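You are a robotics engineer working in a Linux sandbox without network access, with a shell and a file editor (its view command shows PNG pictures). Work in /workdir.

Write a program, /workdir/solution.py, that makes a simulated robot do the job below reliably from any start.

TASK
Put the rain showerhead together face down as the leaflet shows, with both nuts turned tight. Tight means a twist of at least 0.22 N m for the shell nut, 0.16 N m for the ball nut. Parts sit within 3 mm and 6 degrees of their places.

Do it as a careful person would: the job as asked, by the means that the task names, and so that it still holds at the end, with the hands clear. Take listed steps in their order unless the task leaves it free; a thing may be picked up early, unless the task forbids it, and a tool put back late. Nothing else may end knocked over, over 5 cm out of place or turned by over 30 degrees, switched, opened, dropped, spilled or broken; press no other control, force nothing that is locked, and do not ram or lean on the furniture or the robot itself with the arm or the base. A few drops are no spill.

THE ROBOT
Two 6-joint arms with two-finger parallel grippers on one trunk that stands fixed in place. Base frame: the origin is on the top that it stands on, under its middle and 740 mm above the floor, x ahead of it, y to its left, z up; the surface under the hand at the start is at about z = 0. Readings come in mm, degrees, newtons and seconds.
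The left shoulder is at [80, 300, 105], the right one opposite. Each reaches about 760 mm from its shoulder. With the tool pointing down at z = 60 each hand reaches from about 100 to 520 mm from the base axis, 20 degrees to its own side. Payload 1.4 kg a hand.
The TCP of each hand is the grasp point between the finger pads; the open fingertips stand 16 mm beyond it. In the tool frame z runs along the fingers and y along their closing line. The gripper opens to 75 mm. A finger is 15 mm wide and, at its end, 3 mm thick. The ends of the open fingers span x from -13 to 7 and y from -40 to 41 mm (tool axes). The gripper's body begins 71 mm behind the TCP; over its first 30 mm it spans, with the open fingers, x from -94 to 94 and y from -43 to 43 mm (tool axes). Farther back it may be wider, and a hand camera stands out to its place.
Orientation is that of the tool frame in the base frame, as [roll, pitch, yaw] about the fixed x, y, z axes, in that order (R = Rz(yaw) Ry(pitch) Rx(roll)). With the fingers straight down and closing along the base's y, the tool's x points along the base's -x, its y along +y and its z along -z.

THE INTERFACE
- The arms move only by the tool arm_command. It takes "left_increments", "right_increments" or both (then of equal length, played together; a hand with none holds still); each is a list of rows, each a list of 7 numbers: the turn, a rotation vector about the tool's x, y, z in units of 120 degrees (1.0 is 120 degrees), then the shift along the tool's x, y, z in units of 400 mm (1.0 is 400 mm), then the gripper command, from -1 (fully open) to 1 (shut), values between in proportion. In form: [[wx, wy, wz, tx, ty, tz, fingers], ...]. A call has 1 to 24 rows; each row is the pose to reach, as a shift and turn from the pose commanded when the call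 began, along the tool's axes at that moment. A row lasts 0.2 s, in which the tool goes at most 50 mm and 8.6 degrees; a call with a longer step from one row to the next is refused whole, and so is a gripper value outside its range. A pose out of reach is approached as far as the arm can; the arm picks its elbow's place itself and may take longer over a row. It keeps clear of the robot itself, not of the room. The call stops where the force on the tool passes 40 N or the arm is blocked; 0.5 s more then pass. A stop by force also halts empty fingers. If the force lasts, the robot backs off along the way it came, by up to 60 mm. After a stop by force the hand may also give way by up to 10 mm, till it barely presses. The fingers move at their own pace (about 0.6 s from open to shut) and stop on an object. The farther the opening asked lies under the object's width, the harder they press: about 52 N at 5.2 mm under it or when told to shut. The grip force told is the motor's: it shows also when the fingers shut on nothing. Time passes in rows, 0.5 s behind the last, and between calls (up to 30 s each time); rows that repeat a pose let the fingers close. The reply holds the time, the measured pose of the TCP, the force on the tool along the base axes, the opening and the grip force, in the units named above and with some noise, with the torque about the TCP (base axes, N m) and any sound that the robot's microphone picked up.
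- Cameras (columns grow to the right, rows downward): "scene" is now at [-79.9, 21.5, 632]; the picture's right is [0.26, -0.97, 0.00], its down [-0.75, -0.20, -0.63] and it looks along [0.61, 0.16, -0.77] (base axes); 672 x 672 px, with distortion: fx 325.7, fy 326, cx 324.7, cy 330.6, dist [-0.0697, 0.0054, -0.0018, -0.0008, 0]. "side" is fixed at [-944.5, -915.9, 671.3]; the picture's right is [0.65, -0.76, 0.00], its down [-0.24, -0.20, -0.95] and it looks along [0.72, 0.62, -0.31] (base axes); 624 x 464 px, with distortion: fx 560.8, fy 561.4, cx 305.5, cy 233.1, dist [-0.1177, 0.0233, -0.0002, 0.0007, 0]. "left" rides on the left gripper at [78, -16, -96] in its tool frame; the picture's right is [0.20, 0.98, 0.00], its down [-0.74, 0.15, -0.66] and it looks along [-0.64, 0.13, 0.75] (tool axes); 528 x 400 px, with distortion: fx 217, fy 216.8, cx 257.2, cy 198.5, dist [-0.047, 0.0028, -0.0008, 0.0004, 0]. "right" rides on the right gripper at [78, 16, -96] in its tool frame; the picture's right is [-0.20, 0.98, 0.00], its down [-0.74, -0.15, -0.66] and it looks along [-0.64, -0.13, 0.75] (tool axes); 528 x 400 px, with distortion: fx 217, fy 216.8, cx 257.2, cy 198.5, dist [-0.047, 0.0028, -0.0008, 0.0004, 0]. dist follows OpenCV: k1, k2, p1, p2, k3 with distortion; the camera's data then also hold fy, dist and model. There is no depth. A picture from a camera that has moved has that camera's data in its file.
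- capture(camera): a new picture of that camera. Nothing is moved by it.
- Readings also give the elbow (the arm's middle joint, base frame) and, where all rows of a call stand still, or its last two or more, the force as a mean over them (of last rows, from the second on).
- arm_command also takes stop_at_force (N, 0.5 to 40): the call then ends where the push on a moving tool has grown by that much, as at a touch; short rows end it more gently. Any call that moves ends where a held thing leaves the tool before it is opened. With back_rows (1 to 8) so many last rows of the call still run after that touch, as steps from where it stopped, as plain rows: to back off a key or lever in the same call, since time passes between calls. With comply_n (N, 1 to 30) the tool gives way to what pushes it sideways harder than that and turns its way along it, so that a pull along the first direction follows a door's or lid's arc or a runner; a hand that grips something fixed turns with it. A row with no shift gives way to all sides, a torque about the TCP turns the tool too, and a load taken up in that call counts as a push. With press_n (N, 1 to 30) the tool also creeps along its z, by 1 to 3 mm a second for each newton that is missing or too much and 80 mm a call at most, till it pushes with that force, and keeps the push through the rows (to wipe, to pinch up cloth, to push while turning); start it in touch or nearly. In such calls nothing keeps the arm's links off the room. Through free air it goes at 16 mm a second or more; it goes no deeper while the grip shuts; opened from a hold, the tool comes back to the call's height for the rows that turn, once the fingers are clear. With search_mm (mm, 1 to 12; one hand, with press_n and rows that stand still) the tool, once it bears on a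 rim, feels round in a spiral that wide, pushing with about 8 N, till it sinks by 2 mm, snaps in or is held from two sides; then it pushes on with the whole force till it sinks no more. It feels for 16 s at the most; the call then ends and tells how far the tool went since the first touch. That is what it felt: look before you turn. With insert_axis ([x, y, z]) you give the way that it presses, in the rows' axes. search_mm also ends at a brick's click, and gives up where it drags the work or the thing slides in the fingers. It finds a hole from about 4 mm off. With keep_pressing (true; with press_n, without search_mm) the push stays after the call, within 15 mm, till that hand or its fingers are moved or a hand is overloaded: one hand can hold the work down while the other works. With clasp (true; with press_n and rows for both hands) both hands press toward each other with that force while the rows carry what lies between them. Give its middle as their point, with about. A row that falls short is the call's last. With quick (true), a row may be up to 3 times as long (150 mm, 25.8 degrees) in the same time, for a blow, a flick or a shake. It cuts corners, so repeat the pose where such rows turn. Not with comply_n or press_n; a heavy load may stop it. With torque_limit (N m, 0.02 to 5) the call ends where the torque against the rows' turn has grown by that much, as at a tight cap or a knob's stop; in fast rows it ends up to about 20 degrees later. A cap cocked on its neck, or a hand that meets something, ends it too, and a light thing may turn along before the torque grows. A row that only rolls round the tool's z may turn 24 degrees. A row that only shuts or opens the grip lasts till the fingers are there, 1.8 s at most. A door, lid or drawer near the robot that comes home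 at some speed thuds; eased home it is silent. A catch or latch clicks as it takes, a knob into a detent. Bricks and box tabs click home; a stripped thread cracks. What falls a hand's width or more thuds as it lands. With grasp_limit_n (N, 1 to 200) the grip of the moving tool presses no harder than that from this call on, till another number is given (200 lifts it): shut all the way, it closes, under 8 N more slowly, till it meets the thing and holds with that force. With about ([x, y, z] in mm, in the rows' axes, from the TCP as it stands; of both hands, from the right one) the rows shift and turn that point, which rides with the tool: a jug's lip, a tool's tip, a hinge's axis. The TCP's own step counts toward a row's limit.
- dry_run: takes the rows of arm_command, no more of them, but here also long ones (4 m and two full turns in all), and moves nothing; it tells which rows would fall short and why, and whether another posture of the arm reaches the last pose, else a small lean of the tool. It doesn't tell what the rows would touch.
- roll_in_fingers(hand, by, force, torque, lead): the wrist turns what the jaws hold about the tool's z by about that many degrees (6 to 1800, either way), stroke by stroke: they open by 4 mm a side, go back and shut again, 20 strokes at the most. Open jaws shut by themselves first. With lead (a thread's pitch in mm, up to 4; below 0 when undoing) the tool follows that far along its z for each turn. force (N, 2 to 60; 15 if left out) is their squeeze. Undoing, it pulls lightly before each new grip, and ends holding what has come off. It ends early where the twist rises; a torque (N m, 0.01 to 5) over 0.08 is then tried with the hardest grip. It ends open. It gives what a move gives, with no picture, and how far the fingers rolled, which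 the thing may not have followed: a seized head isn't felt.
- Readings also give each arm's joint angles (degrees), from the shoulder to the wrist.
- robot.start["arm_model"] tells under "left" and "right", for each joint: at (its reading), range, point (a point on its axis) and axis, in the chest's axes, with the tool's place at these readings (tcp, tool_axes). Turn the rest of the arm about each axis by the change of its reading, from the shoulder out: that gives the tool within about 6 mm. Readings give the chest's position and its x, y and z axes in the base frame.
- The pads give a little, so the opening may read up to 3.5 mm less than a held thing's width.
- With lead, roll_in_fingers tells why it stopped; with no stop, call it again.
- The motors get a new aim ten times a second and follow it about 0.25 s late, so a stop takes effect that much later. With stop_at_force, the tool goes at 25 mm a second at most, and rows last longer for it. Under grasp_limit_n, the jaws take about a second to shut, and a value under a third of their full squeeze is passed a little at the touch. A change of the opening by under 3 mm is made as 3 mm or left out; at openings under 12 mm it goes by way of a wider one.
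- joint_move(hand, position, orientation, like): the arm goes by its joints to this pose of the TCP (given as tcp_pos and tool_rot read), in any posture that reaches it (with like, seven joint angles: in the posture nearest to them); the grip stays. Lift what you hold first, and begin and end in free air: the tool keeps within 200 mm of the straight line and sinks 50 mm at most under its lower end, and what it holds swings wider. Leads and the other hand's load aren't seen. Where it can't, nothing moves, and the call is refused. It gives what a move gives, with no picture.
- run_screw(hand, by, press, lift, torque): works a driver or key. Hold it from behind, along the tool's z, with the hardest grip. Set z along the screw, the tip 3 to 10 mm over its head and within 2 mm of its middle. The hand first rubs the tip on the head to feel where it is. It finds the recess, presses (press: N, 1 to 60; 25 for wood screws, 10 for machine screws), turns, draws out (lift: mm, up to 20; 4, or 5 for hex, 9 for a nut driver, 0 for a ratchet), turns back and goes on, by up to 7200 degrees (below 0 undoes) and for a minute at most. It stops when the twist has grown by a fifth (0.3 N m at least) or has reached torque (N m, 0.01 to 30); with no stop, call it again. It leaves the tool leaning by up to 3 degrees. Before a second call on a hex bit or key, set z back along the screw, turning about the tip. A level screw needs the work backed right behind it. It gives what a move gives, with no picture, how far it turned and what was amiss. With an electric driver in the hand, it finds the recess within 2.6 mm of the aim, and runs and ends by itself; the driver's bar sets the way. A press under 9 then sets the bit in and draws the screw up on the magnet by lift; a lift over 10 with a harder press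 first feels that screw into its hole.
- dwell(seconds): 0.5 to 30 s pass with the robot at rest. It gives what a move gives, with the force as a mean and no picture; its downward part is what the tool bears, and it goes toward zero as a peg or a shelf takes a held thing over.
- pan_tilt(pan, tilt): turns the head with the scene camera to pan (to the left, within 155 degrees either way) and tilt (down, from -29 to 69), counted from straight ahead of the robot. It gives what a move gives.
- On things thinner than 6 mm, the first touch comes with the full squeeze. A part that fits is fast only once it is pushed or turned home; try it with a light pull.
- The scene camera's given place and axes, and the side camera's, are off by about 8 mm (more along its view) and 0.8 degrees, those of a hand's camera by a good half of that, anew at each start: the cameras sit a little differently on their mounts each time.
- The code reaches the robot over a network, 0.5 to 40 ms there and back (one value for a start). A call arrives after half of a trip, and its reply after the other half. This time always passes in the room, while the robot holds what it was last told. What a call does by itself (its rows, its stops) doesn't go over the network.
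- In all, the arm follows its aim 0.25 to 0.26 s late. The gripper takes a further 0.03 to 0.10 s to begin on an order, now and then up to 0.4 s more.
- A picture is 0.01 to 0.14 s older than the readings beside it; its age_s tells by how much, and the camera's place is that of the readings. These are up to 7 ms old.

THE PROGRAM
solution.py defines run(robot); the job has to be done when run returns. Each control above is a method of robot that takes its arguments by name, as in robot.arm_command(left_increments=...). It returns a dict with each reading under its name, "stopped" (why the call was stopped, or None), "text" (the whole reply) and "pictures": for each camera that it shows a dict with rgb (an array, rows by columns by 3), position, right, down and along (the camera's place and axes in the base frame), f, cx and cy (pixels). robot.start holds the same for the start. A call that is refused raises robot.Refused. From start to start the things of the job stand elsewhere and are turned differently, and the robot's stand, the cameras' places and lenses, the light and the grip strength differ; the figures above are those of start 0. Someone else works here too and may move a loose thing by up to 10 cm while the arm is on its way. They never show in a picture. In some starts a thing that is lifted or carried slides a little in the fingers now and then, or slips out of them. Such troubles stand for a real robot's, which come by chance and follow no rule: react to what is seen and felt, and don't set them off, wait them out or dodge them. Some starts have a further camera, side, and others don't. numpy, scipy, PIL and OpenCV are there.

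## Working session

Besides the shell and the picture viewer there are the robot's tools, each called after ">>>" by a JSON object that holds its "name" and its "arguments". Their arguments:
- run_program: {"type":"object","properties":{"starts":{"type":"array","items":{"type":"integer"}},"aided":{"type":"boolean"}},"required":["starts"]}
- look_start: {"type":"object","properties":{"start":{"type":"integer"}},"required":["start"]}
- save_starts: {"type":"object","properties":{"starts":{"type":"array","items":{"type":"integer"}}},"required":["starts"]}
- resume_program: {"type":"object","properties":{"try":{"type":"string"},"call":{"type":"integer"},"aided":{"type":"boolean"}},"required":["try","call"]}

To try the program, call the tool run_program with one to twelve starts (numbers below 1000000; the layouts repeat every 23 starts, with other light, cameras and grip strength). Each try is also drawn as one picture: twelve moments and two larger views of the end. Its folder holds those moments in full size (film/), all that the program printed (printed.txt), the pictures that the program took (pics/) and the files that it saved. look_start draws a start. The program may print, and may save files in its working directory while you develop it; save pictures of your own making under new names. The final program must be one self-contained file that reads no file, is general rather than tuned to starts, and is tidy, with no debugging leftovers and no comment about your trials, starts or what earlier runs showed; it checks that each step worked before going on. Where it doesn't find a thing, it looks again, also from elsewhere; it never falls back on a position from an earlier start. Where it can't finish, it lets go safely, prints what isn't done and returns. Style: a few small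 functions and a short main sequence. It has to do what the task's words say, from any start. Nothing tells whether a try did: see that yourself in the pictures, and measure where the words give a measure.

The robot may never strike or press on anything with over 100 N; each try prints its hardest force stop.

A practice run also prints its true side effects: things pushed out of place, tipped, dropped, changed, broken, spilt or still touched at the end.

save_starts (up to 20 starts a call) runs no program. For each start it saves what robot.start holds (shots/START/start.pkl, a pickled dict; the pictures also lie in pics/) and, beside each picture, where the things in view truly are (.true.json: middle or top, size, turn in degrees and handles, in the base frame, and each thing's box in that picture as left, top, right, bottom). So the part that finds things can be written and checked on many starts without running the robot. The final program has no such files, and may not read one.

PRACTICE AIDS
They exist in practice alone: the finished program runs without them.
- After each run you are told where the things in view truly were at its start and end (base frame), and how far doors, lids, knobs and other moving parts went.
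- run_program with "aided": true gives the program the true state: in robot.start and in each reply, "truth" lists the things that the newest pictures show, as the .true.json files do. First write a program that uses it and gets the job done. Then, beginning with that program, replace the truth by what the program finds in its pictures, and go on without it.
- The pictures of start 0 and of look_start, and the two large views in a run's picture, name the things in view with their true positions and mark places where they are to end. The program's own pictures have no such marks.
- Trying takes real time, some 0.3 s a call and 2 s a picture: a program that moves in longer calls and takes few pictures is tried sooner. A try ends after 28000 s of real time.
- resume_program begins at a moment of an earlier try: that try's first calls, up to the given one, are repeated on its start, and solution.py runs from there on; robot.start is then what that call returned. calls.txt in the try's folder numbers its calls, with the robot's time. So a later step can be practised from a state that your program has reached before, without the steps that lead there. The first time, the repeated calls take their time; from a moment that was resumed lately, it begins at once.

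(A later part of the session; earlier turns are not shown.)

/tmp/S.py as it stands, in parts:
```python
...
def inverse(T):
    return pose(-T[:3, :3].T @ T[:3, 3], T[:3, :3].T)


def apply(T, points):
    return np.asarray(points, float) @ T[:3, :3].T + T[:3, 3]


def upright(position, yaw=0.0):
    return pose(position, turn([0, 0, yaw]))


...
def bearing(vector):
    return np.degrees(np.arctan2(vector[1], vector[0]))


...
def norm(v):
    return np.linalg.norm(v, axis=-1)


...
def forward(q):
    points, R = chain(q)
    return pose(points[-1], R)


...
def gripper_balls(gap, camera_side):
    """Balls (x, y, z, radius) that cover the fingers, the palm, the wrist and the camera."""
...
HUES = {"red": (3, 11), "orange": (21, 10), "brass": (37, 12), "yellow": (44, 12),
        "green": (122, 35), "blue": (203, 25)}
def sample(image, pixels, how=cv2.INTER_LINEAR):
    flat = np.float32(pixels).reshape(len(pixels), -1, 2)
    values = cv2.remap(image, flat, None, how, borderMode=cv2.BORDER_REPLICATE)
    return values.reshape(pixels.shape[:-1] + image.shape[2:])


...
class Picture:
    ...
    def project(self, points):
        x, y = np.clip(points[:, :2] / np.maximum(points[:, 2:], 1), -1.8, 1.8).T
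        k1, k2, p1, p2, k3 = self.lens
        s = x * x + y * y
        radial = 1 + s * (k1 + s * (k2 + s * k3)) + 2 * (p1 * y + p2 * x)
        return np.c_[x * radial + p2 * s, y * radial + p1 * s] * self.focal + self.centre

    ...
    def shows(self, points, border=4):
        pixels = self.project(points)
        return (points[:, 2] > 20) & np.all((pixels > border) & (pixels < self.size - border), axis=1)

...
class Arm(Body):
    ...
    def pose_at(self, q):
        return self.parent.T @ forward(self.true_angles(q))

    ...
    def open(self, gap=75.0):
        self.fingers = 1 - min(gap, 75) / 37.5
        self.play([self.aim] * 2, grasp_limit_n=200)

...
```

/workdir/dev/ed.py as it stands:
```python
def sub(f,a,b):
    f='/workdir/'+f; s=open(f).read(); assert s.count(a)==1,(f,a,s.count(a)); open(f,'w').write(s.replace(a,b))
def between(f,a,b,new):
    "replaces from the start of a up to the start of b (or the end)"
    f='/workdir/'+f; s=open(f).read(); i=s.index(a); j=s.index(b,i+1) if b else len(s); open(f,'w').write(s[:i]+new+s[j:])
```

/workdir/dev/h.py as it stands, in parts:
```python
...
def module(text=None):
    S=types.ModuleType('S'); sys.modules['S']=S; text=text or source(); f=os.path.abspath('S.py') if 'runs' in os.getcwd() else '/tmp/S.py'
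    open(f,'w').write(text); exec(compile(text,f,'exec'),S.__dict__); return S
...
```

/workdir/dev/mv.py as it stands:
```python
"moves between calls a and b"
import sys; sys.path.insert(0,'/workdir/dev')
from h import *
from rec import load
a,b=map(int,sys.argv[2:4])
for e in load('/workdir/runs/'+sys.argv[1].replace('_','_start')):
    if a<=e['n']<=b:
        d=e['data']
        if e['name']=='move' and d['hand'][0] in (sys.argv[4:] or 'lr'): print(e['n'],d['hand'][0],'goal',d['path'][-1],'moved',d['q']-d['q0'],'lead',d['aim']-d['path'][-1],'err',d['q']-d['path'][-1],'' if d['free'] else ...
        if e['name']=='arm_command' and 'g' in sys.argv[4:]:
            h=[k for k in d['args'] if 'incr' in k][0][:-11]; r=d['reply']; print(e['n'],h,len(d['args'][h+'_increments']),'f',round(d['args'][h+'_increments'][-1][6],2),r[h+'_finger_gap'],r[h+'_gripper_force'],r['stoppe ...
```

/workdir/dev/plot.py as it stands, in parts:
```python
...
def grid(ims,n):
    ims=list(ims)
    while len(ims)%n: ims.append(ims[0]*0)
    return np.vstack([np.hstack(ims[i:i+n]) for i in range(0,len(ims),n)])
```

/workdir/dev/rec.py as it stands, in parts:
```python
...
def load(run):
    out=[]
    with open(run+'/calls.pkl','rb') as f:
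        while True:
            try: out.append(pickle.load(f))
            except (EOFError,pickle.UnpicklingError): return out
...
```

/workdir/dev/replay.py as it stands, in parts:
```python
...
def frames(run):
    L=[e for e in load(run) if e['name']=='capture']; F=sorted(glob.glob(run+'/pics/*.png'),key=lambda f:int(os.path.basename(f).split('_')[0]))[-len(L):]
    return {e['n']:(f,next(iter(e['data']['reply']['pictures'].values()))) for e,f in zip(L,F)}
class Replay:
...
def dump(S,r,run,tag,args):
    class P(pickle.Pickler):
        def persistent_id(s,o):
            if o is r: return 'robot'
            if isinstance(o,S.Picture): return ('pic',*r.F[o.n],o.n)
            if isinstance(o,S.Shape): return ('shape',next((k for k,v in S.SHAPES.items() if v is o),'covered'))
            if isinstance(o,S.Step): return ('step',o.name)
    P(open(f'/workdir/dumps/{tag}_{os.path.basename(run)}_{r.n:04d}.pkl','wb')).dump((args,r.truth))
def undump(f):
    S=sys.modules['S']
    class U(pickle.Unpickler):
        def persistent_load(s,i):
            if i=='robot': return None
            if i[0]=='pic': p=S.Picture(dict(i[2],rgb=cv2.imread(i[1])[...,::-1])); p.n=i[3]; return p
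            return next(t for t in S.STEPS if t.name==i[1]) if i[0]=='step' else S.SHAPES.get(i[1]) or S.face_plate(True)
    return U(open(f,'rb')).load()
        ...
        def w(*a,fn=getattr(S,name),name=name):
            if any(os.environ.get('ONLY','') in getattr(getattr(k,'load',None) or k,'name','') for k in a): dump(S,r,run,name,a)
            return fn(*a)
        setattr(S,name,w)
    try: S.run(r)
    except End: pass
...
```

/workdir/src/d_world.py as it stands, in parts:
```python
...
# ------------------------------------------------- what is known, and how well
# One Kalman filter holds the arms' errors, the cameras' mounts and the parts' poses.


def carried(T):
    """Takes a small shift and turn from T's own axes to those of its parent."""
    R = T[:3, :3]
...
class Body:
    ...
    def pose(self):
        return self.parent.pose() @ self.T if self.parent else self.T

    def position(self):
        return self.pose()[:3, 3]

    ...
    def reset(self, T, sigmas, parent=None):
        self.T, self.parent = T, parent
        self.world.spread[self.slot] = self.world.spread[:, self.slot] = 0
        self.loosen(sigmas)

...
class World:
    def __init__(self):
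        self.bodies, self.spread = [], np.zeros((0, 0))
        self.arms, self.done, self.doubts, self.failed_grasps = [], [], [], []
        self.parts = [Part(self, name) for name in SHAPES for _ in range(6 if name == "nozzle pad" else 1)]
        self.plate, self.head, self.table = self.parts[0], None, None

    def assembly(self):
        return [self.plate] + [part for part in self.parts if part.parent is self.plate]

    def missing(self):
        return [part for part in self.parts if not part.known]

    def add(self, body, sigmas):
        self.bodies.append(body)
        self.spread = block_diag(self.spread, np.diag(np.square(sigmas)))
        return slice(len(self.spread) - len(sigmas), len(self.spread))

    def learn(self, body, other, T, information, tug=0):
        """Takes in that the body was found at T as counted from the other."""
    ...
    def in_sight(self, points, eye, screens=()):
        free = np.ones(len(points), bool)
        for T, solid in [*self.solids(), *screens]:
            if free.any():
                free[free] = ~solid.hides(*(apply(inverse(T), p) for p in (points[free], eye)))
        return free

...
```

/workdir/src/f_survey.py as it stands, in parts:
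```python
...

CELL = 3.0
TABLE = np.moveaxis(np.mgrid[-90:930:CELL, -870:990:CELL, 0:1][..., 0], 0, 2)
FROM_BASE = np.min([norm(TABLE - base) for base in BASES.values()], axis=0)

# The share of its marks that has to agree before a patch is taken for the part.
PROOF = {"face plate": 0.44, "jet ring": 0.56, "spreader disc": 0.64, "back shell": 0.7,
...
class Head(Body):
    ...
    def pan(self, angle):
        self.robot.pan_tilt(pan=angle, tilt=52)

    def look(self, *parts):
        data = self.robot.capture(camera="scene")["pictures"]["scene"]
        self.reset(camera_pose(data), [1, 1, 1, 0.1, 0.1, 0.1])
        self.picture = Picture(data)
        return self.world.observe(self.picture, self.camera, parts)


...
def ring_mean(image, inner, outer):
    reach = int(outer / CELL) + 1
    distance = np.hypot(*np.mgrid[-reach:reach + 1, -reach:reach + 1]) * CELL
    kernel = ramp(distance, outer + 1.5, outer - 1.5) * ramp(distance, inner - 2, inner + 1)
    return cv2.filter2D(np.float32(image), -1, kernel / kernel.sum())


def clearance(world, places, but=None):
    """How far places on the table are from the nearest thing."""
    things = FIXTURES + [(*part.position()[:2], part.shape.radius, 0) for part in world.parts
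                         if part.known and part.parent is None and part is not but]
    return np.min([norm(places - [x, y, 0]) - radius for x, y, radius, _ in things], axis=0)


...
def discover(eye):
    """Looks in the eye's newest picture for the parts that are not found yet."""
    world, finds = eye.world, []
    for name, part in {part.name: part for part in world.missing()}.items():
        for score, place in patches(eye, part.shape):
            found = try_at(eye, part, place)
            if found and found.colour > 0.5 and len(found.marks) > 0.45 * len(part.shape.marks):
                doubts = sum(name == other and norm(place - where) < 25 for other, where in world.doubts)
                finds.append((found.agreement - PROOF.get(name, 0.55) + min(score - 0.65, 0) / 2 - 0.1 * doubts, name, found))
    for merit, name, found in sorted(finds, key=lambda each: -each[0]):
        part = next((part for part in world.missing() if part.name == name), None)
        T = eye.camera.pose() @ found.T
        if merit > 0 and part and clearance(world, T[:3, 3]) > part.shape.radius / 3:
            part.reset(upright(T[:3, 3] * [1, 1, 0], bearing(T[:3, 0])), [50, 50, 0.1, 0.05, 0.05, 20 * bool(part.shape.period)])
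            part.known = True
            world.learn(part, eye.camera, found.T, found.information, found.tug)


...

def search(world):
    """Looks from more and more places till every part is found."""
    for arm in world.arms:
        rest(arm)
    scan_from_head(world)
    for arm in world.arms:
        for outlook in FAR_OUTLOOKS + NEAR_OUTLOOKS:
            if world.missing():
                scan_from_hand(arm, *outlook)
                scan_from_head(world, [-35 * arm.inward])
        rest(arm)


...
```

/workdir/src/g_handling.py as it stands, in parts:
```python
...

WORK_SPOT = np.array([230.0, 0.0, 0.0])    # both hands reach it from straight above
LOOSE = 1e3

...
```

View /workdir/m1.png

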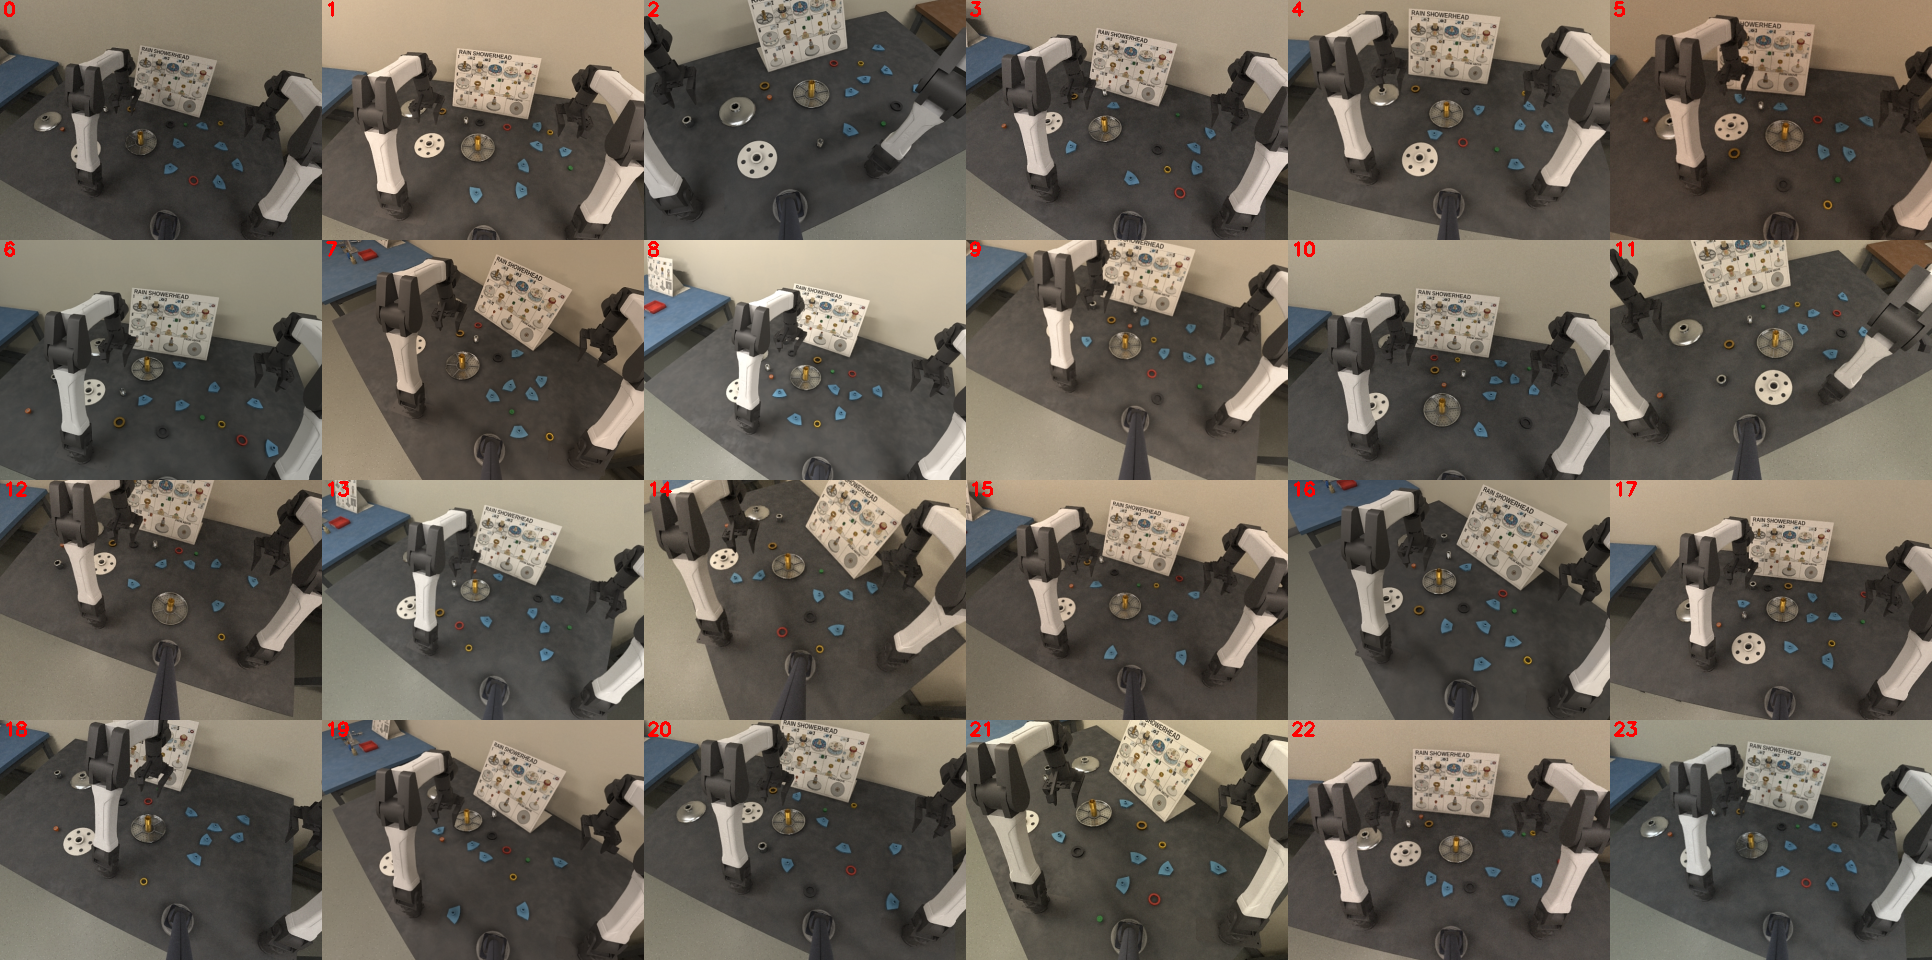

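```bash
cd /workdir/dev && python - <<'E'
from ed import *
sub('dev/replay.py',"""            if any(os.environ.get('ONLY','') in getattr(getattr(k,'load',None) or k,'name','') for k in a): dump(S,r,run,name,a)
""","""            if any(os.environ.get('ONLY','') in getattr(getattr(k,'load',None) or k,'name','') for k in a):
                dump(S,r,run,name,a)
                if os.environ.get('FIRST'): raise End
""")
E
time (ls ../runs | grep "^04[456]_\|^041_start[012]$" | xargs -P2 -I{} env FIRST=1 python replay.py {} set_up | tr '\n' ';')
python - <<'E'
from h import *
from rec import load
for run in sorted(glob.glob('/workdir/runs/04[56]_*')):
    for e in load(run):
        d=e['data']
        if e['name']=='move' and d['free'] and np.any(np.abs(d['q']-d['path'][-1])>np.repeat([1.5,2.8],3)): print(run[14:],e['n'],d['q']-d['path'][-1],d['load'])
E
```

```text
041_start1 34 of 981;041_start0 34 of 1139;041_start2 34 of 1149;044_start13 43 of 917;044_start14 34 of 1366;044_start3 49 of 184;044_start4 34 of 903;044_start5 34 of 821;044_start7 43 of 1065;045_start10 34 of 1200;045_start11 34 of 995;045_start12 34 of 779;045_start15 34 of 137;045_start16 32 of 163;045_start19 34 of 912;045_start21 43 of 177;045_start6 43 of 893;045_start8 43 of 931;046_start17 34 of 842;045_start9 34 of 834;046_start20 34 of 933;046_start18 43 of 924;046_start21 43 of 1570;046_start22 34 of 1002;046_start33 34 of 864;046_start3 77 of 1042;046_start37 34 of 1658;046_start38 34 of 821;046_start39 32 of 1509;045_start11 40 [-0.  -1.7  0.8 -0.6  0.1 -0.5] None
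045_start11 315 [-0.   0.5 -1.6  1.  -0.  -0. ] nozzle pad
046_start22 153 [ 0.2  0.1 -1.6  1.1 -0.5 -0.6] None
046_start22 433 [-0.1  0.5 -1.9  1.4 -0.2 -0.1] None
046_start22 596 [ 0.1  2.1 -1.8 -0.2  0.6 -1. ] back shell
046_start33 663 [ 0.   0.2 -1.5 -0.4 -0.1 -0.1] None
046_start37 335 [ 2.8 -1.5 -0.5  3.  -9.1 -5. ] None
046_start37 339 [-2.   1.2  0.2  1.3 -0.   1.2] None
real	2m13.129s
user	4m20.036s
sys	0m3.059s
```

```bash
cd /workdir/dev && python - <<'E'
from ed import *
sub('src/f_survey.py','''CELL = 3.0
TABLE = np.moveaxis(np.mgrid[-90:930:CELL, -870:990:CELL, 0:1][..., 0], 0, 2)
FROM_BASE''','''FROM_BASE''')
sub('src/d_world.py','''# One Kalman filter holds the arms' errors, the cameras' mounts and the parts' poses.
''','''# One Kalman filter holds the arms' errors, the cameras' mounts and the parts' poses.

CELL = 3.0
TABLE = np.moveaxis(np.mgrid[-90:930:CELL, -870:990:CELL, 0:1][..., 0], 0, 2)
''')
sub('src/d_world.py','''        self.plate, self.head, self.table = self.parts[0], None, None
''','''        self.plate, self.head, self.table = self.parts[0], None, None
        self.backdrop = 1000 - TABLE[..., 0]

    def before_backdrop(self, places):
        """How far places lie in front of the foot of the leaflet and the wall."""
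        cells = np.moveaxis((places - TABLE[0, 0])[..., :2] / CELL + 0.5, -1, 0).astype(int)
        return self.backdrop.flat[np.ravel_multi_index(cells, self.backdrop.shape, mode="clip")]
''')
sub('src/f_survey.py','''    return np.min([norm(places - [x, y, 0]) - radius for x, y, radius, _ in things], axis=0)
''','''    distances = [norm(places[..., :2] - [x, y]) - radius for x, y, radius, _ in things]
    return np.min([*distances, world.before_backdrop(places)], axis=0)
''')
sub('src/f_survey.py','''        if merit > 0 and part and clearance(world, T[:3, 3]) > part.shape.radius / 3:
            part.reset(upright(T[:3, 3] * [1, 1, 0], bearing(T[:3, 0])), [50, 50, 0.1, 0.05, 0.05, 20 * bool(part.shape.period)])
            part.known = True
            world.learn(part, eye.camera, found.T, found.information, found.tug)
''','''        if merit > 0 and part and clearance(world, T[:3, 3]) > part.shape.radius / 3:
            part.reset(upright(T[:3, 3] * [1, 1, 0], bearing(T[:3, 0])), [50, 50, 0.1, 0.05, 0.05, 20 * bool(part.shape.period)])
            world.learn(part, eye.camera, found.T, found.information, found.tug)
            part.known = bool(clearance(world, part.position()) > part.shape.radius / 3)
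''')
sub('src/f_survey.py','''def search(world):''','''def map_backdrop(head):
    """Maps where the leaflet and the wall rise from the table: they are bright, and far larger than any part."""
    head.pan(0)
    head.look(*[part for part in head.world.parts if part.known and part.shape.colour in HUES])
    picture, places = head.picture, TABLE.reshape(-1, 3)
    points = apply(inverse(head.camera.pose()), places)
    value = sample(picture.soft, picture.project(points).reshape(*FROM_BASE.shape, 2)).max(2)
    bright = ring_mean(value > 1.7 * picture.level, 0, 9) > 0.5
    shown = picture.shows(points) & (places[:, 0] > 250)
    shown[shown] = np.hstack([head.world.in_sight(some, head.camera.position()) for some in np.array_split(places[shown], 20)])
    hidden = ndimage.binary_dilation(~shown.reshape(bright.shape), iterations=4)
    bright = bright[tuple(ndimage.distance_transform_edt(hidden, return_indices=True)[1])] & (TABLE[..., 0] > 250)
    labels = ndimage.label(bright)[0]
    tall = bright & (np.bincount(labels.ravel())[labels] > (220 / CELL) ** 2)
    head.world.backdrop = CELL * (ndimage.distance_transform_edt(~tall) - ndimage.distance_transform_edt(tall))


def search(world):''')
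sub('src/f_survey.py','''    search(world)
    corners''','''    search(world)
    map_backdrop(world.head)
    corners''')
E
cat > bd.py <<'E'
from replay import *
from plot import grid
S=module(); ims=[]; seen=set(); out={}
for f in sorted(glob.glob('/workdir/dumps/set_up*'),reverse=True):
    s=int(f.split('start')[1].split('_')[0])
    if s%23 in seen and s not in(14,): continue
    seen.add(s%23); (w,),truth=undump(f); h=w.head; h.pan=lambda a:0; h.look=lambda *a:0
    t=time.process_time(); S.map_backdrop(h); t=time.process_time()-t; out[f]=w.backdrop
    P=S.apply(S.inverse(h.camera.pose()),S.TABLE.reshape(-1,3)); im=np.uint8(np.clip(S.sample(h.picture.rgb,h.picture.project(P).reshape(*S.FROM_BASE.shape,2)),0,255))[...,::-1]*h.picture.shows(P).reshape(*S.FROM_BASE.shape,1)
    im[np.abs(w.backdrop)<7]=(0,0,255); im=cv2.resize(im[::-1,::-1][:,50:-10].copy(),(320,194),interpolation=cv2.INTER_AREA)
    m=min((w.before_backdrop(p.position())-p.shape.radius,p.name.split()[1]) for p in w.parts if p.known)
    cv2.putText(im,f'{s} {m[1]} {m[0]:.0f} {t:.1f}s',(3,188),0,.5,(0,255,255),1); ims.append(im)
cv2.imwrite('/workdir/m1.png',grid(ims,6)); pickle.dump(out,open('/workdir/dev/backdrops.pkl','wb'))
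E
python bd.py
```

```text
(no output)
```

View /workdir/m1.png

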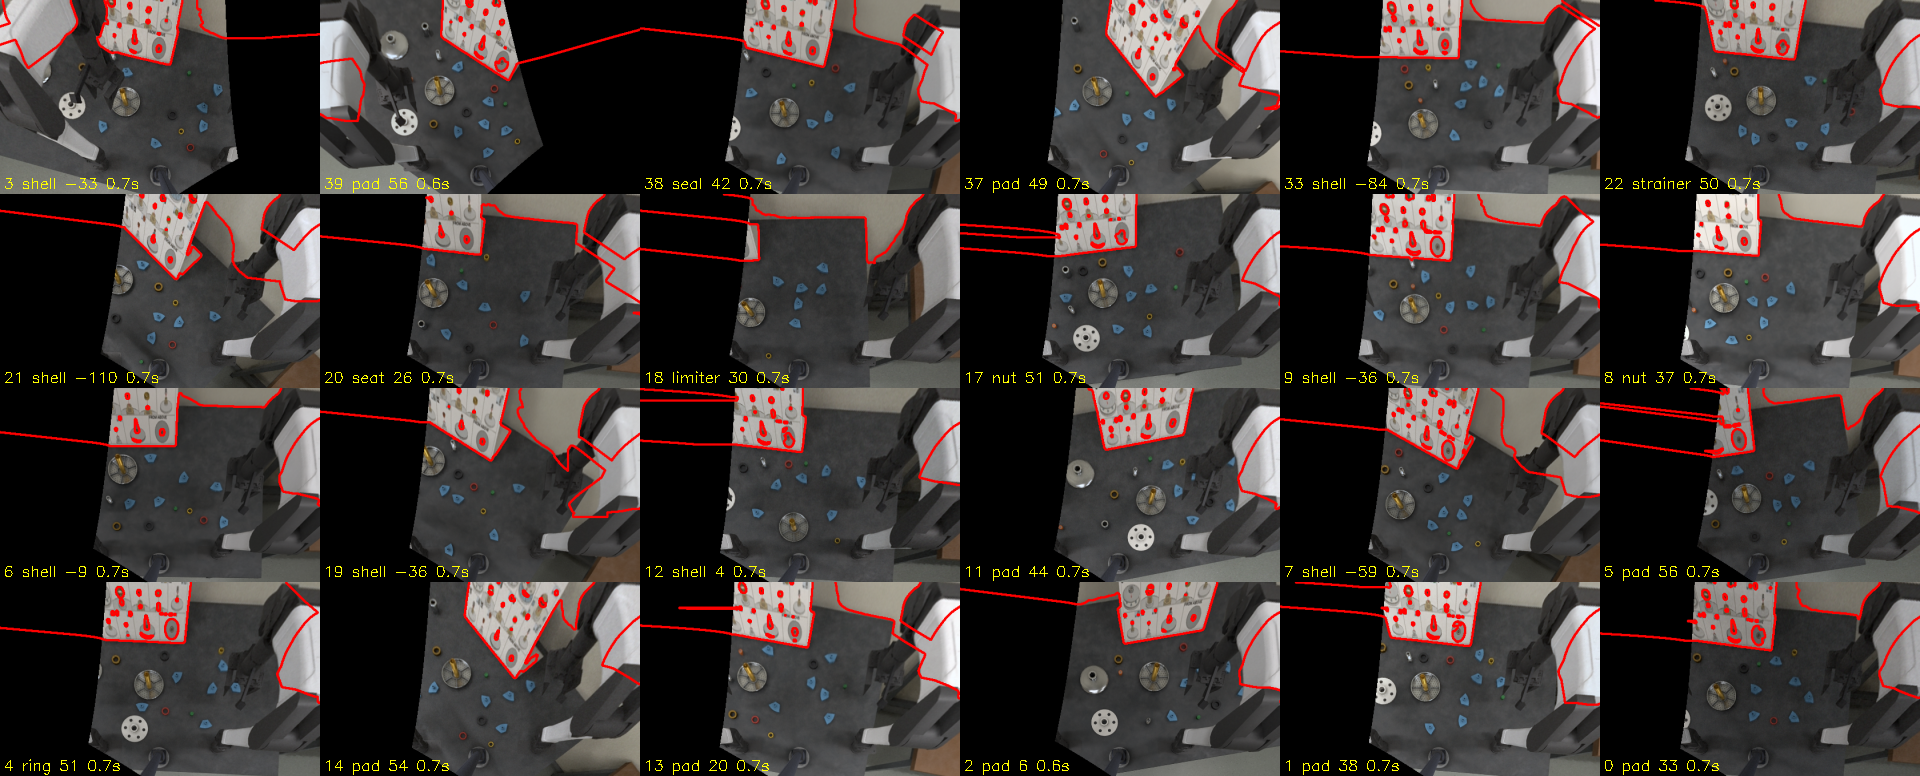

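```bash
cd /workdir/dev && python - <<'E'
from ed import *
between('src/f_survey.py','def map_backdrop','def search','''def map_backdrop(head):
    """Maps where the leaflet and the wall rise from the table: they are bright, and far larger than any part."""
    head.pan(0)
    head.look(*[part for part in head.world.parts if part.known and part.shape.colour in HUES])
    pixels = head.picture.project(apply(inverse(head.camera.pose()), TABLE.reshape(-1, 3)))
    value = sample(head.picture.soft, pixels.reshape(*FROM_BASE.shape, 2)).max(2)
    between_arms = (TABLE[..., 0] > 300) & (np.abs(TABLE[..., 1]) < 0.8 * TABLE[..., 0])
    level = np.median(value[norm(TABLE - WORK_SPOT) < 250])
    bright = ring_mean((value > 1.6 * level) & between_arms & (clearance(head.world, TABLE) > 8), 0, 9) > 0.5
    bright = cv2.morphologyEx(np.uint8(bright), cv2.MORPH_OPEN, cv2.getStructuringElement(cv2.MORPH_ELLIPSE, (11, 11)))
    _, labels, sizes, _ = cv2.connectedComponentsWithStats(bright)
    tall = (bright > 0) & (sizes[labels, cv2.CC_STAT_AREA] > (180 / CELL) ** 2)
    head.world.backdrop = CELL * (ndimage.distance_transform_edt(~tall) - ndimage.distance_transform_edt(tall))


''')
sub('src/f_survey.py','''    bright = cv2.morphologyEx(np.uint8(bright),''','''    bright = cv2.morphologyEx(np.uint8(ndimage.binary_fill_holes(bright)),''')
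sub('src/g_handling.py','''WORK_SPOT = np.array([230.0, 0.0, 0.0])    # both hands reach it from straight above
''','')
sub('src/f_survey.py','''for base in BASES.values()], axis=0)
''','''for base in BASES.values()], axis=0)
WORK_SPOT = np.array([230.0, 0.0, 0.0])    # both hands reach it from straight above
''')
sub('dev/bd.py',"h.pan=lambda a:0; h.look=lambda *a:0","""h.pan=lambda a:0; w.backdrop=1000-S.TABLE[...,0]
    g,d=next(v for v in frames('/workdir/runs/'+f.split('set_up_')[1][:-9]).values() if 'scene' in v[0]); h.robot=types.SimpleNamespace(capture=lambda camera:dict(pictures=dict(scene=dict(d,rgb=cv2.imread(g)[...,::-1]))))""")
E
python bd.py
```

```text
(no output)
```

View /workdir/m1.png

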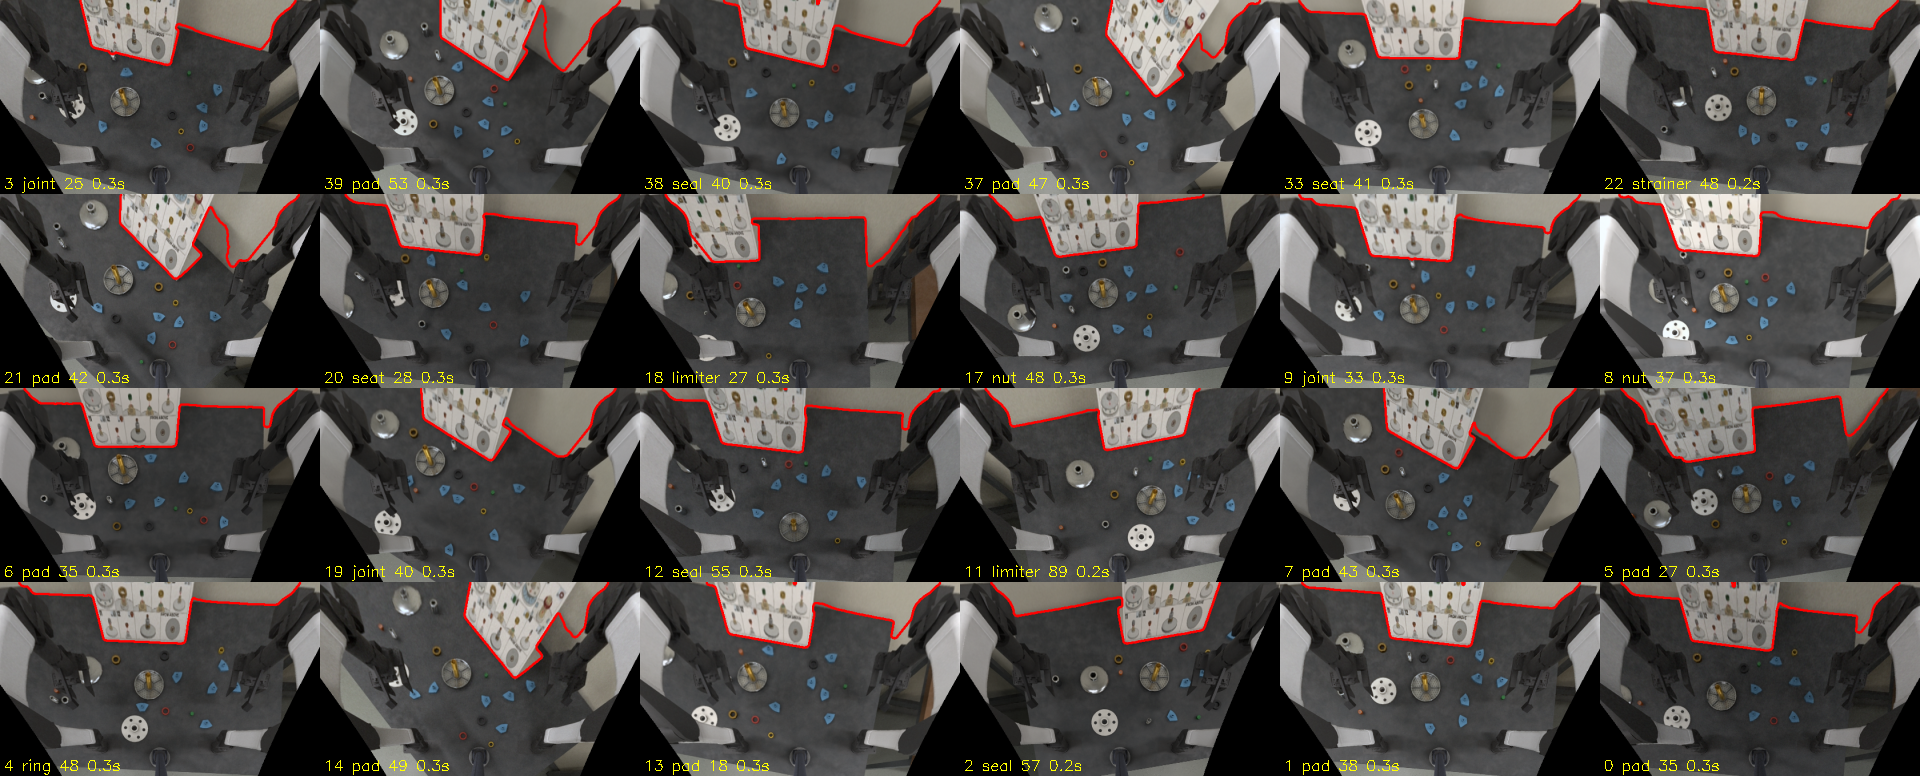

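```bash
cd /workdir/dev; cat > bd2.py <<'E'
from replay import *
S=module(); B=pickle.load(open('backdrops.pkl','rb'))
for f,b in B.items():
    (w,),_=undump(f); w.backdrop=b; run=f.split('set_up_')[1][:-9]; R=[]; gap={}
    for e in load('/workdir/runs/'+run):
        d=e['data']
        if isinstance(d,dict) and 'clock' in d.get('reply',{}): gap={h:d['reply'][h+'_finger_gap'] for h in S.BASES}
        if e['name']=='move':
            a=next(a for a in w.arms if a.hand==d['hand']); g=S.gripper_balls(gap[a.hand],a.inward)
            def rm(q):
                c=S.apply(a.pose_at(q),g[:,:3]); r=w.before_backdrop(c)+.25*c[:,2]-g[:,3]; return r.min(),c[r.argmin(),2]
            if S.forward(d['q'])[0,3]>250 or S.forward(d['q0'])[0,3]>250: R.append((*min(map(rm,d['path'])),rm(d['q'])[0],e['n']))
    print(run,' '.join(f'{n}:{r:.0f}@z{z:.0f}(end {e:.0f})' for r,z,e,n in sorted(R)[:4]))
E
python bd2.py
```

```text
046_start3 822:9@z141(end 17) 820:15@z136(end 14) 812:15@z144(end 16) 814:17@z140(end 18)
046_start39 409:37@z40(end 35) 415:52@z23(end 53) 412:52@z72(end 55) 329:57@z122(end 58)
046_start38 368:38@z149(end 36) 606:46@z141(end 47) 613:46@z105(end 46) 612:46@z105(end 47)
046_start37 335:-13@z185(end 41) 359:-8@z88(end -8) 356:-6@z93(end -6) 316:-6@z134(end -6)
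046_start33 656:36@z120(end 36) 651:38@z152(end 37) 409:38@z117(end 43) 408:38@z117(end 43)
046_start22 972:30@z132(end 33) 970:31@z124(end 30) 967:32@z129(end 32) 969:32@z129(end 33)
046_start21 568:43@z104(end 43) 567:43@z104(end 45) 274:45@z128(end 46) 276:45@z122(end 45)
046_start20 726:30@z126(end 33) 731:31@z118(end 32) 732:31@z118(end 32) 730:31@z118(end 32)
046_start18 650:-13@z116(end -13) 655:-12@z110(end -12) 653:-10@z115(end -10) 657:-8@z123(end -3)
046_start17 450:23@z116(end 24) 449:23@z116(end 24) 448:23@z116(end 24) 445:24@z121(end 24)
045_start9 658:-6@z126(end -7) 657:-6@z127(end -5) 652:-5@z136(end -5) 655:-5@z132(end -5)
045_start8 786:21@z122(end 21) 788:24@z133(end 28) 782:27@z130(end 23) 791:29@z153(end 381)
045_start6 266:36@z157(end 36) 273:36@z122(end 36) 270:38@z128(end 38) 269:41@z129(end 40)
045_start19 723:42@z142(end 42) 721:43@z147(end 45) 722:44@z151(end 44) 716:45@z147(end 45)
045_start12 345:47@z114(end 47) 554:47@z128(end 53) 341:48@z119(end 50) 552:48@z116(end 48)
045_start11 612:61@z113(end 61) 604:62@z118(end 62) 606:63@z118(end 62) 605:63@z119(end 62)
044_start7 284:40@z114(end 40) 562:42@z113(end 42) 561:42@z114(end 42) 560:42@z114(end 43)
044_start5 300:53@z128(end 53) 298:55@z135(end 54) 302:56@z145(end 62) 295:60@z170(end 60)
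044_start4 119:28@z114(end 29) 118:29@z114(end 30) 117:29@z114(end 33) 112:29@z118(end 29)
044_start14 105:3@z140(end 4) 297:4@z92(end 4) 128:4@z129(end 175) 294:7@z100(end 7)
044_start13 278:25@z122(end 24) 274:25@z134(end 26) 271:25@z149(end 29) 280:30@z132(end 32)
041_start2 410:48@z113(end 48) 405:48@z120(end 49) 406:49@z122(end 50) 403:49@z147(end 51)
041_start1 591:18@z107(end 21) 589:19@z119(end 19) 584:20@z113(end 21) 593:20@z107(end 18)
041_start0 652:41@z114(end 44) 651:41@z114(end 42) 655:41@z105(end 42) 654:43@z112(end 43)
```

```bash
cd /workdir/dev && X=zzz ./T 046_38 176 200 260; python mv.py 046_38 180 196;  X=zzz ./T 046_20 128 160 260; python mv.py 046_20 134 150
```

```text
 177 230 look R faplat:0.63/1 jering:0.46/4 nopad:0.90/4
 178 230 look L faplat:0.76/1 jering:0.75/0 nopad:0.77/0
 178 230 find_in_place nozzle_pad nozzle_pad [0] (0.98,0.22,0.91) TRUE r 49.6 z [3.0, 23.0] y161 t0 plate [228.0, 3.0] y-19
 178 230 CHECKPOINT 178 nozzle pad
 178 230 >fit nozzle_pad nozzle_pad
 183 230 choose_grasp nozzle_pad (15,25,0,35,-10) . = (21.50,-44.49,0,R) [5]
 183 230 >take_hold nozzle_pad (21.50,-44.49,0,R)
 184 234 travel L [249.3 316.6 140. ] [1] [-0.4 -0.9 0.3]
 185 239 travel R [125. -184.8 62.9] [1] [-0.5 -0.8 -0. ]
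 187 241 look R
 187 241 look R nopad:0.89/0
 188 242 TEXT right hand out of reach, approached as far as the arm can: row 3 (row 3: the arm would meet the robot's body; short by 6.0 mm and 0.0 degrees)
 189 243 !poise Trouble('the right arm stopped: out of reach')
 189 243 >recover . nozzle_pad
 193 249 travel R [249.3 -316.6 140. ] [1] [-0.9 -1.1 0.2]
 195 249 look S faplat:0.68/0
 195 249 >search .
 195 249 >fit nozzle_pad nozzle_pad

184 l goal [  6.4 -16.6 114.6  73.5   1.1  -0.5] moved [ 32.2 -22.5   7.7  31.9 -29.7 -44.6] lead [ 0.2 -0.7  1.   0.7 -0.7 -0.7] err [-0.4 -0.  -0.   0.2 -0.1  0.2] 
185 r goal [ 39.8 -31.  140.7  71.7   0.5  85.6] moved [-31.6 -56.1  52.1   4.5   0.8 111.6] lead [-0.1  0.6  0.6 -0.6  0.7 -0. ] err [ 0.2  0.2 -0.1  0.3  0.2 -0.1] 
192 r goal [ 39.9 -31.4 139.3  72.7   0.6  85.5] moved [-0.2 -0.2 -3.6  4.2 -0.1 -0.1] lead [-0.1 -0.3 -1.2  0.8  0.  -0.1] err [-0.2  0.2 -0.   0.  -0.1 -0.1] 
193 r goal [ -4.  -15.3 113.3  73.6   1.3   1.9] moved [-43.9  15.8 -26.    1.1   1.  -83.4] lead [-0.4  0.8 -1.2  0.8  0.7 -0.8] err [-0.1 -0.  -0.   0.2  0.3  0.1] 
 132 160 choose_grasp nozzle_pad (15,25,0,35,-10) . = (25.99,-74.35,35,L) [8]
 132 160 >take_hold nozzle_pad (25.99,-74.35,35,L)
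 133 167 travel R [249.3 -316.6 140. ] [1] [-0.8 1.5 -1.2]
 134 170 travel L [190. 176.8 65.9] [1] [3.2 -0.5 2.5]
 136 172 look L faplat:0.49/1 nopad:0.85/1 fllimi:0.88/1
 136 172 look L nopad:0.88/0
 137 174 poise L [190.3 177.1 27.3] [2.9 0. 16. ] 6 5 [1] [6.7 0.1 -0. ]
 138 174 look L nopad:0.84/0
 138 174 poise L [190.8 177.2 27.4] [2.9 0. 16. ] 6 0.80 [0] [6.5 -0.3 -0.4]
 139 175 dip L [190.8 177.2 26.9] [2.9 0. 16. ] = -0.47 [1] [-0.4 -0.7 -0.3] [-1.8 -1. 0.6] 
 140 178 shut L 6 [1] 12.10 5.10
 140 178 take_hold = L [8]
 141 179 TEXT left hand out of reach, approached as far as the arm can: row 3 (row 3: the arm would meet the robot's body; short by 6.0 mm and 0.0 degrees)
 142 180 !fit Trouble('the left arm stopped: out of reach')
 142 180 >recover . nozzle_pad
 144 181 TEXT left hand out of reach, approached as far as the arm can: row 2 (row 2: the arm would meet the robot's body; short by 7.0 mm and 0.0 degrees)
 146 183 TEXT left hand out of reach, approached as far as the arm can: row 2 (row 2: the arm would meet the robot's body; short by 8.0 mm and 0.0 degrees)
 148 185 TEXT left hand out of reach, approached as far as the arm can: row 2 (row 2: the arm would meet the robot's body; short by 7.0 mm and 0.0 degrees)
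 149 185 !recover Trouble('the hands are not clear')
 149 185 >recover . nozzle_pad
 151 187 >set_down L [302.8 170.9 0. ]
 152 191 travel L [296.5 173.5 51.1] [1] [1.3 -2. 8. ]
 153 191 load 0.96/1/57 [-0.6 0.4 -0. 0.5 0.9 0.3]
 154 192 poise L [296.4 173.8 26.2] [8.5 0.1 25.8] 6 5 [1] [6.9 -0.5 -1. ]
 155 194 dip L [296.4 173.8 26.2] [8.5 0.1 25.8] 2 = -0.24 [1] [-0.1 -0.3 -1.1] [-4.1 1.1 -0.4] nozzle pad: est [302. 170.1 9.5] tilt 0.3 true [299 169 10] y179 t0
 158 197 look L nopad:0.89/0
 159 199 travel L [249.3 316.6 140. ] [1] [2.3 -1.5 2. ]

134 l goal [-29.2 -39.6 146.8  47.3  24.4  38.3] moved [ 30.2 -57.9  47.6  -5.   22.3  40.4] lead [ 0.5 -0.7  0.8 -1.4  0.7  0.9] err [-0.1 -0.1 -0.3 -0.3 -0.5  0.1] 
137 l goal [-29.4 -39.8 155.2  37.4  24.4  38.1] moved [-0.1  0.2  8.2 -9.5  0.3 -0.2] lead [ 0.1  0.6  0.9 -1.3  0.9  0. ] err [-0.3  0.2 -0.2  0.1 -0.1  0. ] 
139 l goal [-29.7 -37.5 155.   37.5  24.2  38.2] moved [ 0.3  2.4 -0.   0.   0.1  0.2] lead [ 0.1  0.6 -0.2 -0.1  0.2  0. ] err [ 0.3  0.2 -0.   0.   0.1  0.2] 
```

```bash
cd /workdir/dev && python - <<'E'
from h import *
from rec import load
S=module()
for run in sorted(glob.glob('/workdir/runs/04[456]_*')):
    L=load(run); k=0
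    for e in L:
        d=e['data']; r=d.get('reply',{}) if isinstance(d,dict) else {}
        if e['name']=='arm_command' and ('would meet' in r['text']) and k<4:
            k+=1; h=[x for x in d['args'] if 'incr' in x][0][:-11]
            print(run[14:],e['n'],h,len(d['args'][h+'_increments']),np.array(r[h+'_tcp_pos']),np.delete(r[h+'_joint angles'],2)-[0,0,0,0,90,0],r[h+'_finger_gap'],[l[:170] for l in r['text'].split('\n') if 'would meet' in l][0])
E
```

```text
044_start3 170 left 12 [393.2 166.1 140.4] [ 12.9   6.1  97.   58.1 -32.  -59.3] 75.0 left hand out of reach, approached as far as the arm can: row 1 (row 1: the arm would meet the other arm; short by 10.0 mm and 2.0 degrees)
046_start18 166 left 10 [226.7  -9.6  86.8] [62.8 31.1 74.3 77.8  0.8 -5.7] 47.5 left hand out of reach, approached as far as the arm can: row 3 (row 3: the arm would meet the other arm; short by 9.0 mm and 1.0 degrees)
046_start20 141 left 5 [193.3 174.1  49.5] [ 29.7 -38.7 150.2  42.4 -24.3 -38.4] 12.1 left hand out of reach, approached as far as the arm can: row 3 (row 3: the arm would meet the robot's body; short by 6.0 mm and 0.0 degrees)
046_start20 144 left 5 [190.8 175.5  48.3] [ 29.6 -38.7 150.2  43.2 -24.3 -38.4] 12.1 left hand out of reach, approached as far as the arm can: row 2 (row 2: the arm would meet the robot's body; short by 7.0 mm and 0.0 degrees)
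046_start20 146 left 5 [190.6 175.6  48.5] [ 29.6 -38.8 150.2  43.3 -24.3 -38.4] 12.1 left hand out of reach, approached as far as the arm can: row 2 (row 2: the arm would meet the robot's body; short by 8.0 mm and 0.0 degrees)
046_start20 148 left 5 [190.2 176.   48.7] [ 29.6 -38.9 150.2  43.4 -24.3 -38.4] 12.1 left hand out of reach, approached as far as the arm can: row 2 (row 2: the arm would meet the robot's body; short by 7.0 mm and 0.0 degrees)
046_start22 317 right 6 [ 161.1 -217.9   61.8] [ 20.7 -30.8 141.3  69.9   0.6  76.5] 32.6 right hand out of reach, approached as far as the arm can: row 2 (row 2: the arm would meet the robot's body; short by 5.0 mm and 0.0 degrees)
046_start37 727 right 3 [ 63.8 -44.7  32.8] [ 76.6 -18.6 145.9  25.6 -30.6 -51.2] 45.9 right hand out of reach, approached as far as the arm can: row 2 (row 2: the arm would meet the robot's body; short by 7.0 mm and 2.0 degrees)
046_start37 743 right 3 [ 63.9 -39.9  35. ] [ 77.2 -18.6 145.8  24.4 -30.  -50.4] 45.9 right hand out of reach, approached as far as the arm can: row 2 (row 2: the arm would meet the robot's body; short by 3.0 mm and 1.0 degrees)
046_start38 188 right 6 [ 131.  -185.4   54.9] [ 39.9 -30.9 142.9  68.7   0.5  85.6] 32.6 right hand out of reach, approached as far as the arm can: row 3 (row 3: the arm would meet the robot's body; short by 6.0 mm and 0.0 degrees)
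```

```bash
cd /workdir/dev && for a in "046_18 98 122" "046_33 84 108" "046_22 128 152"; do ./T $a 175 | grep -v "look [LR] faplat:[0-9./]* *$\|travel\|watch" | sed 's/jet ring: //; s/\[[-0-9. ]*\] \[[-0-9. ]*\] \([0-9]* =\)/\1/'; done
```

```text
 100 148 look L bajoin:0.77/4 shnut:0.85/3 stseal:0.90/1 fllimi:0.68/0
 100 148 look L jering:0.74/0
 102 150 look L jering:0.75/0
 105 154 dip L [383.8 438.4 19.2] [1.2 0. 16. ] = -0.27 [1] [-0.3 -0.4 0.8] [-4.3 -2.6 0.1] 
 106 157 shut L 6 [1] 45.40 4.20
 106 157 take_hold = L [9]
 108 158 load 0.81/5/119 [1.5 0.9 -0.7 -0.4 -1. 0.2]
 112 168 load 0.71/2/118 [0.4 0.3 -0.5 -0.1 -0.3 0.1]
 113 168 look R faplat:0.62/4 jering:0.51/9
 113 168 >insert L jet_ring 340
 115 170 load 0.76/3/118 [0.3 0.2 -0.3 -0.2 0.1 0. ]
 116 170 look R faplat:0.62/7 jering:0.65/3
 119 174 dip L 9 = -7.31 [1] [-7.4 0.5 0.3] [-2.3 3.7 0. ] est [229.7 -0. 72.8] tilt 1.4 true [228 0 75] y155 t21
 120 174 load #0.30/9/103 #0.32/7/103 0.64/6/88 [1.4 0.6 1.6 10.9 -20.5 1.1]
 121 174 look R faplat:0.64/2 jering:0.63/1
 121 174 !insert Trouble('the jet ring has turned in the fingers')
 121 174 >recover . jet_ring

 86 122 load 0.75/3/118 [0.5 -0. -0.5 -0.1 -0.2 -0.2]
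 87 122 look L faplat:0.71/1 jering:0.70/6
 87 122 >insert R jet_ring 40
 90 125 load 0.76/4/120 [0.4 0. -0.3 0. -0.1 -0.1]
 91 125 look L faplat:0.72/1 jering:0.68/1
 96 132 dip R 9 = -2.60 [1] [-2.6 0.1 -0.2] [-4.3 -5.4 2.2] est [230.7 -0.1 77.3] tilt 0.8 true [231 -1 79] y146 t4
 98 134 press R 6 = -2.45 [2] [-2.2 0.1 -0.4] est [230.9 -0.2 77.7] tilt 0.7 true [231 -1 79] y146 t5
 99 134 load 0.74/16/105 0.77/4/105 [2.1 0.1 -0.8 1.6 -6.9 -0.3]
 100 134 look L faplat:0.72/0 jering:0.66/8
 102 136 load 0.74/4/119 [0.3 0. -0.3 -0. 0.1 0. ]
 103 136 look L faplat:0.71/0 jering:0.78/3
 105 139 dip R 9 = -9.08 [1] [-9.1 1.1 0.3] [-4.1 -6. -0.2] est [230.4 0.2 70.9] tilt 2.2 true [231 -1 72] y148 t13
 106 139 load #0.38/6/96 0.46/8/96 0.86/2/83 [0.3 0.2 2.4 3.2 -13.9 0.1]
 107 139 look L faplat:0.70/0 jering:0.80/13
 107 139 !insert Trouble('the jet ring has turned in the fingers')
 107 139 >recover . jet_ring

 141 196 load 0.83/3/118 [0.3 0.2 -0.3 0.3 -0.2 -0.1]
 142 196 look L faplat:0.67/2 jering:0.62/3
 146 202 dip R 9 = -7.58 [1] [-7.6 -0.1 -0.1] [-3.4 -4.1 1. ] est [226.3 0.5 72.3] tilt 1.4 true [226 0 74] y111 t21
 147 202 load 0.42/8/103 [-0.1 -0.4 -0.7 -0.9 3.9 -0.1]
 148 202 look L faplat:0.61/1 #jering:0.35/27/c0.7
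 148 202 >slide_home R jet_ring 60
 149 205 TEXT stopped in row 10 (right hand): the held thing left the tool; the commanded pose is now the measured one
 150 205 !slide_home Trouble('the right arm stopped: stopped in row 10 (right hand): the held thing left the tool; the commanded pose is now the measured one')
 150 205 >recover . jet_ring
```

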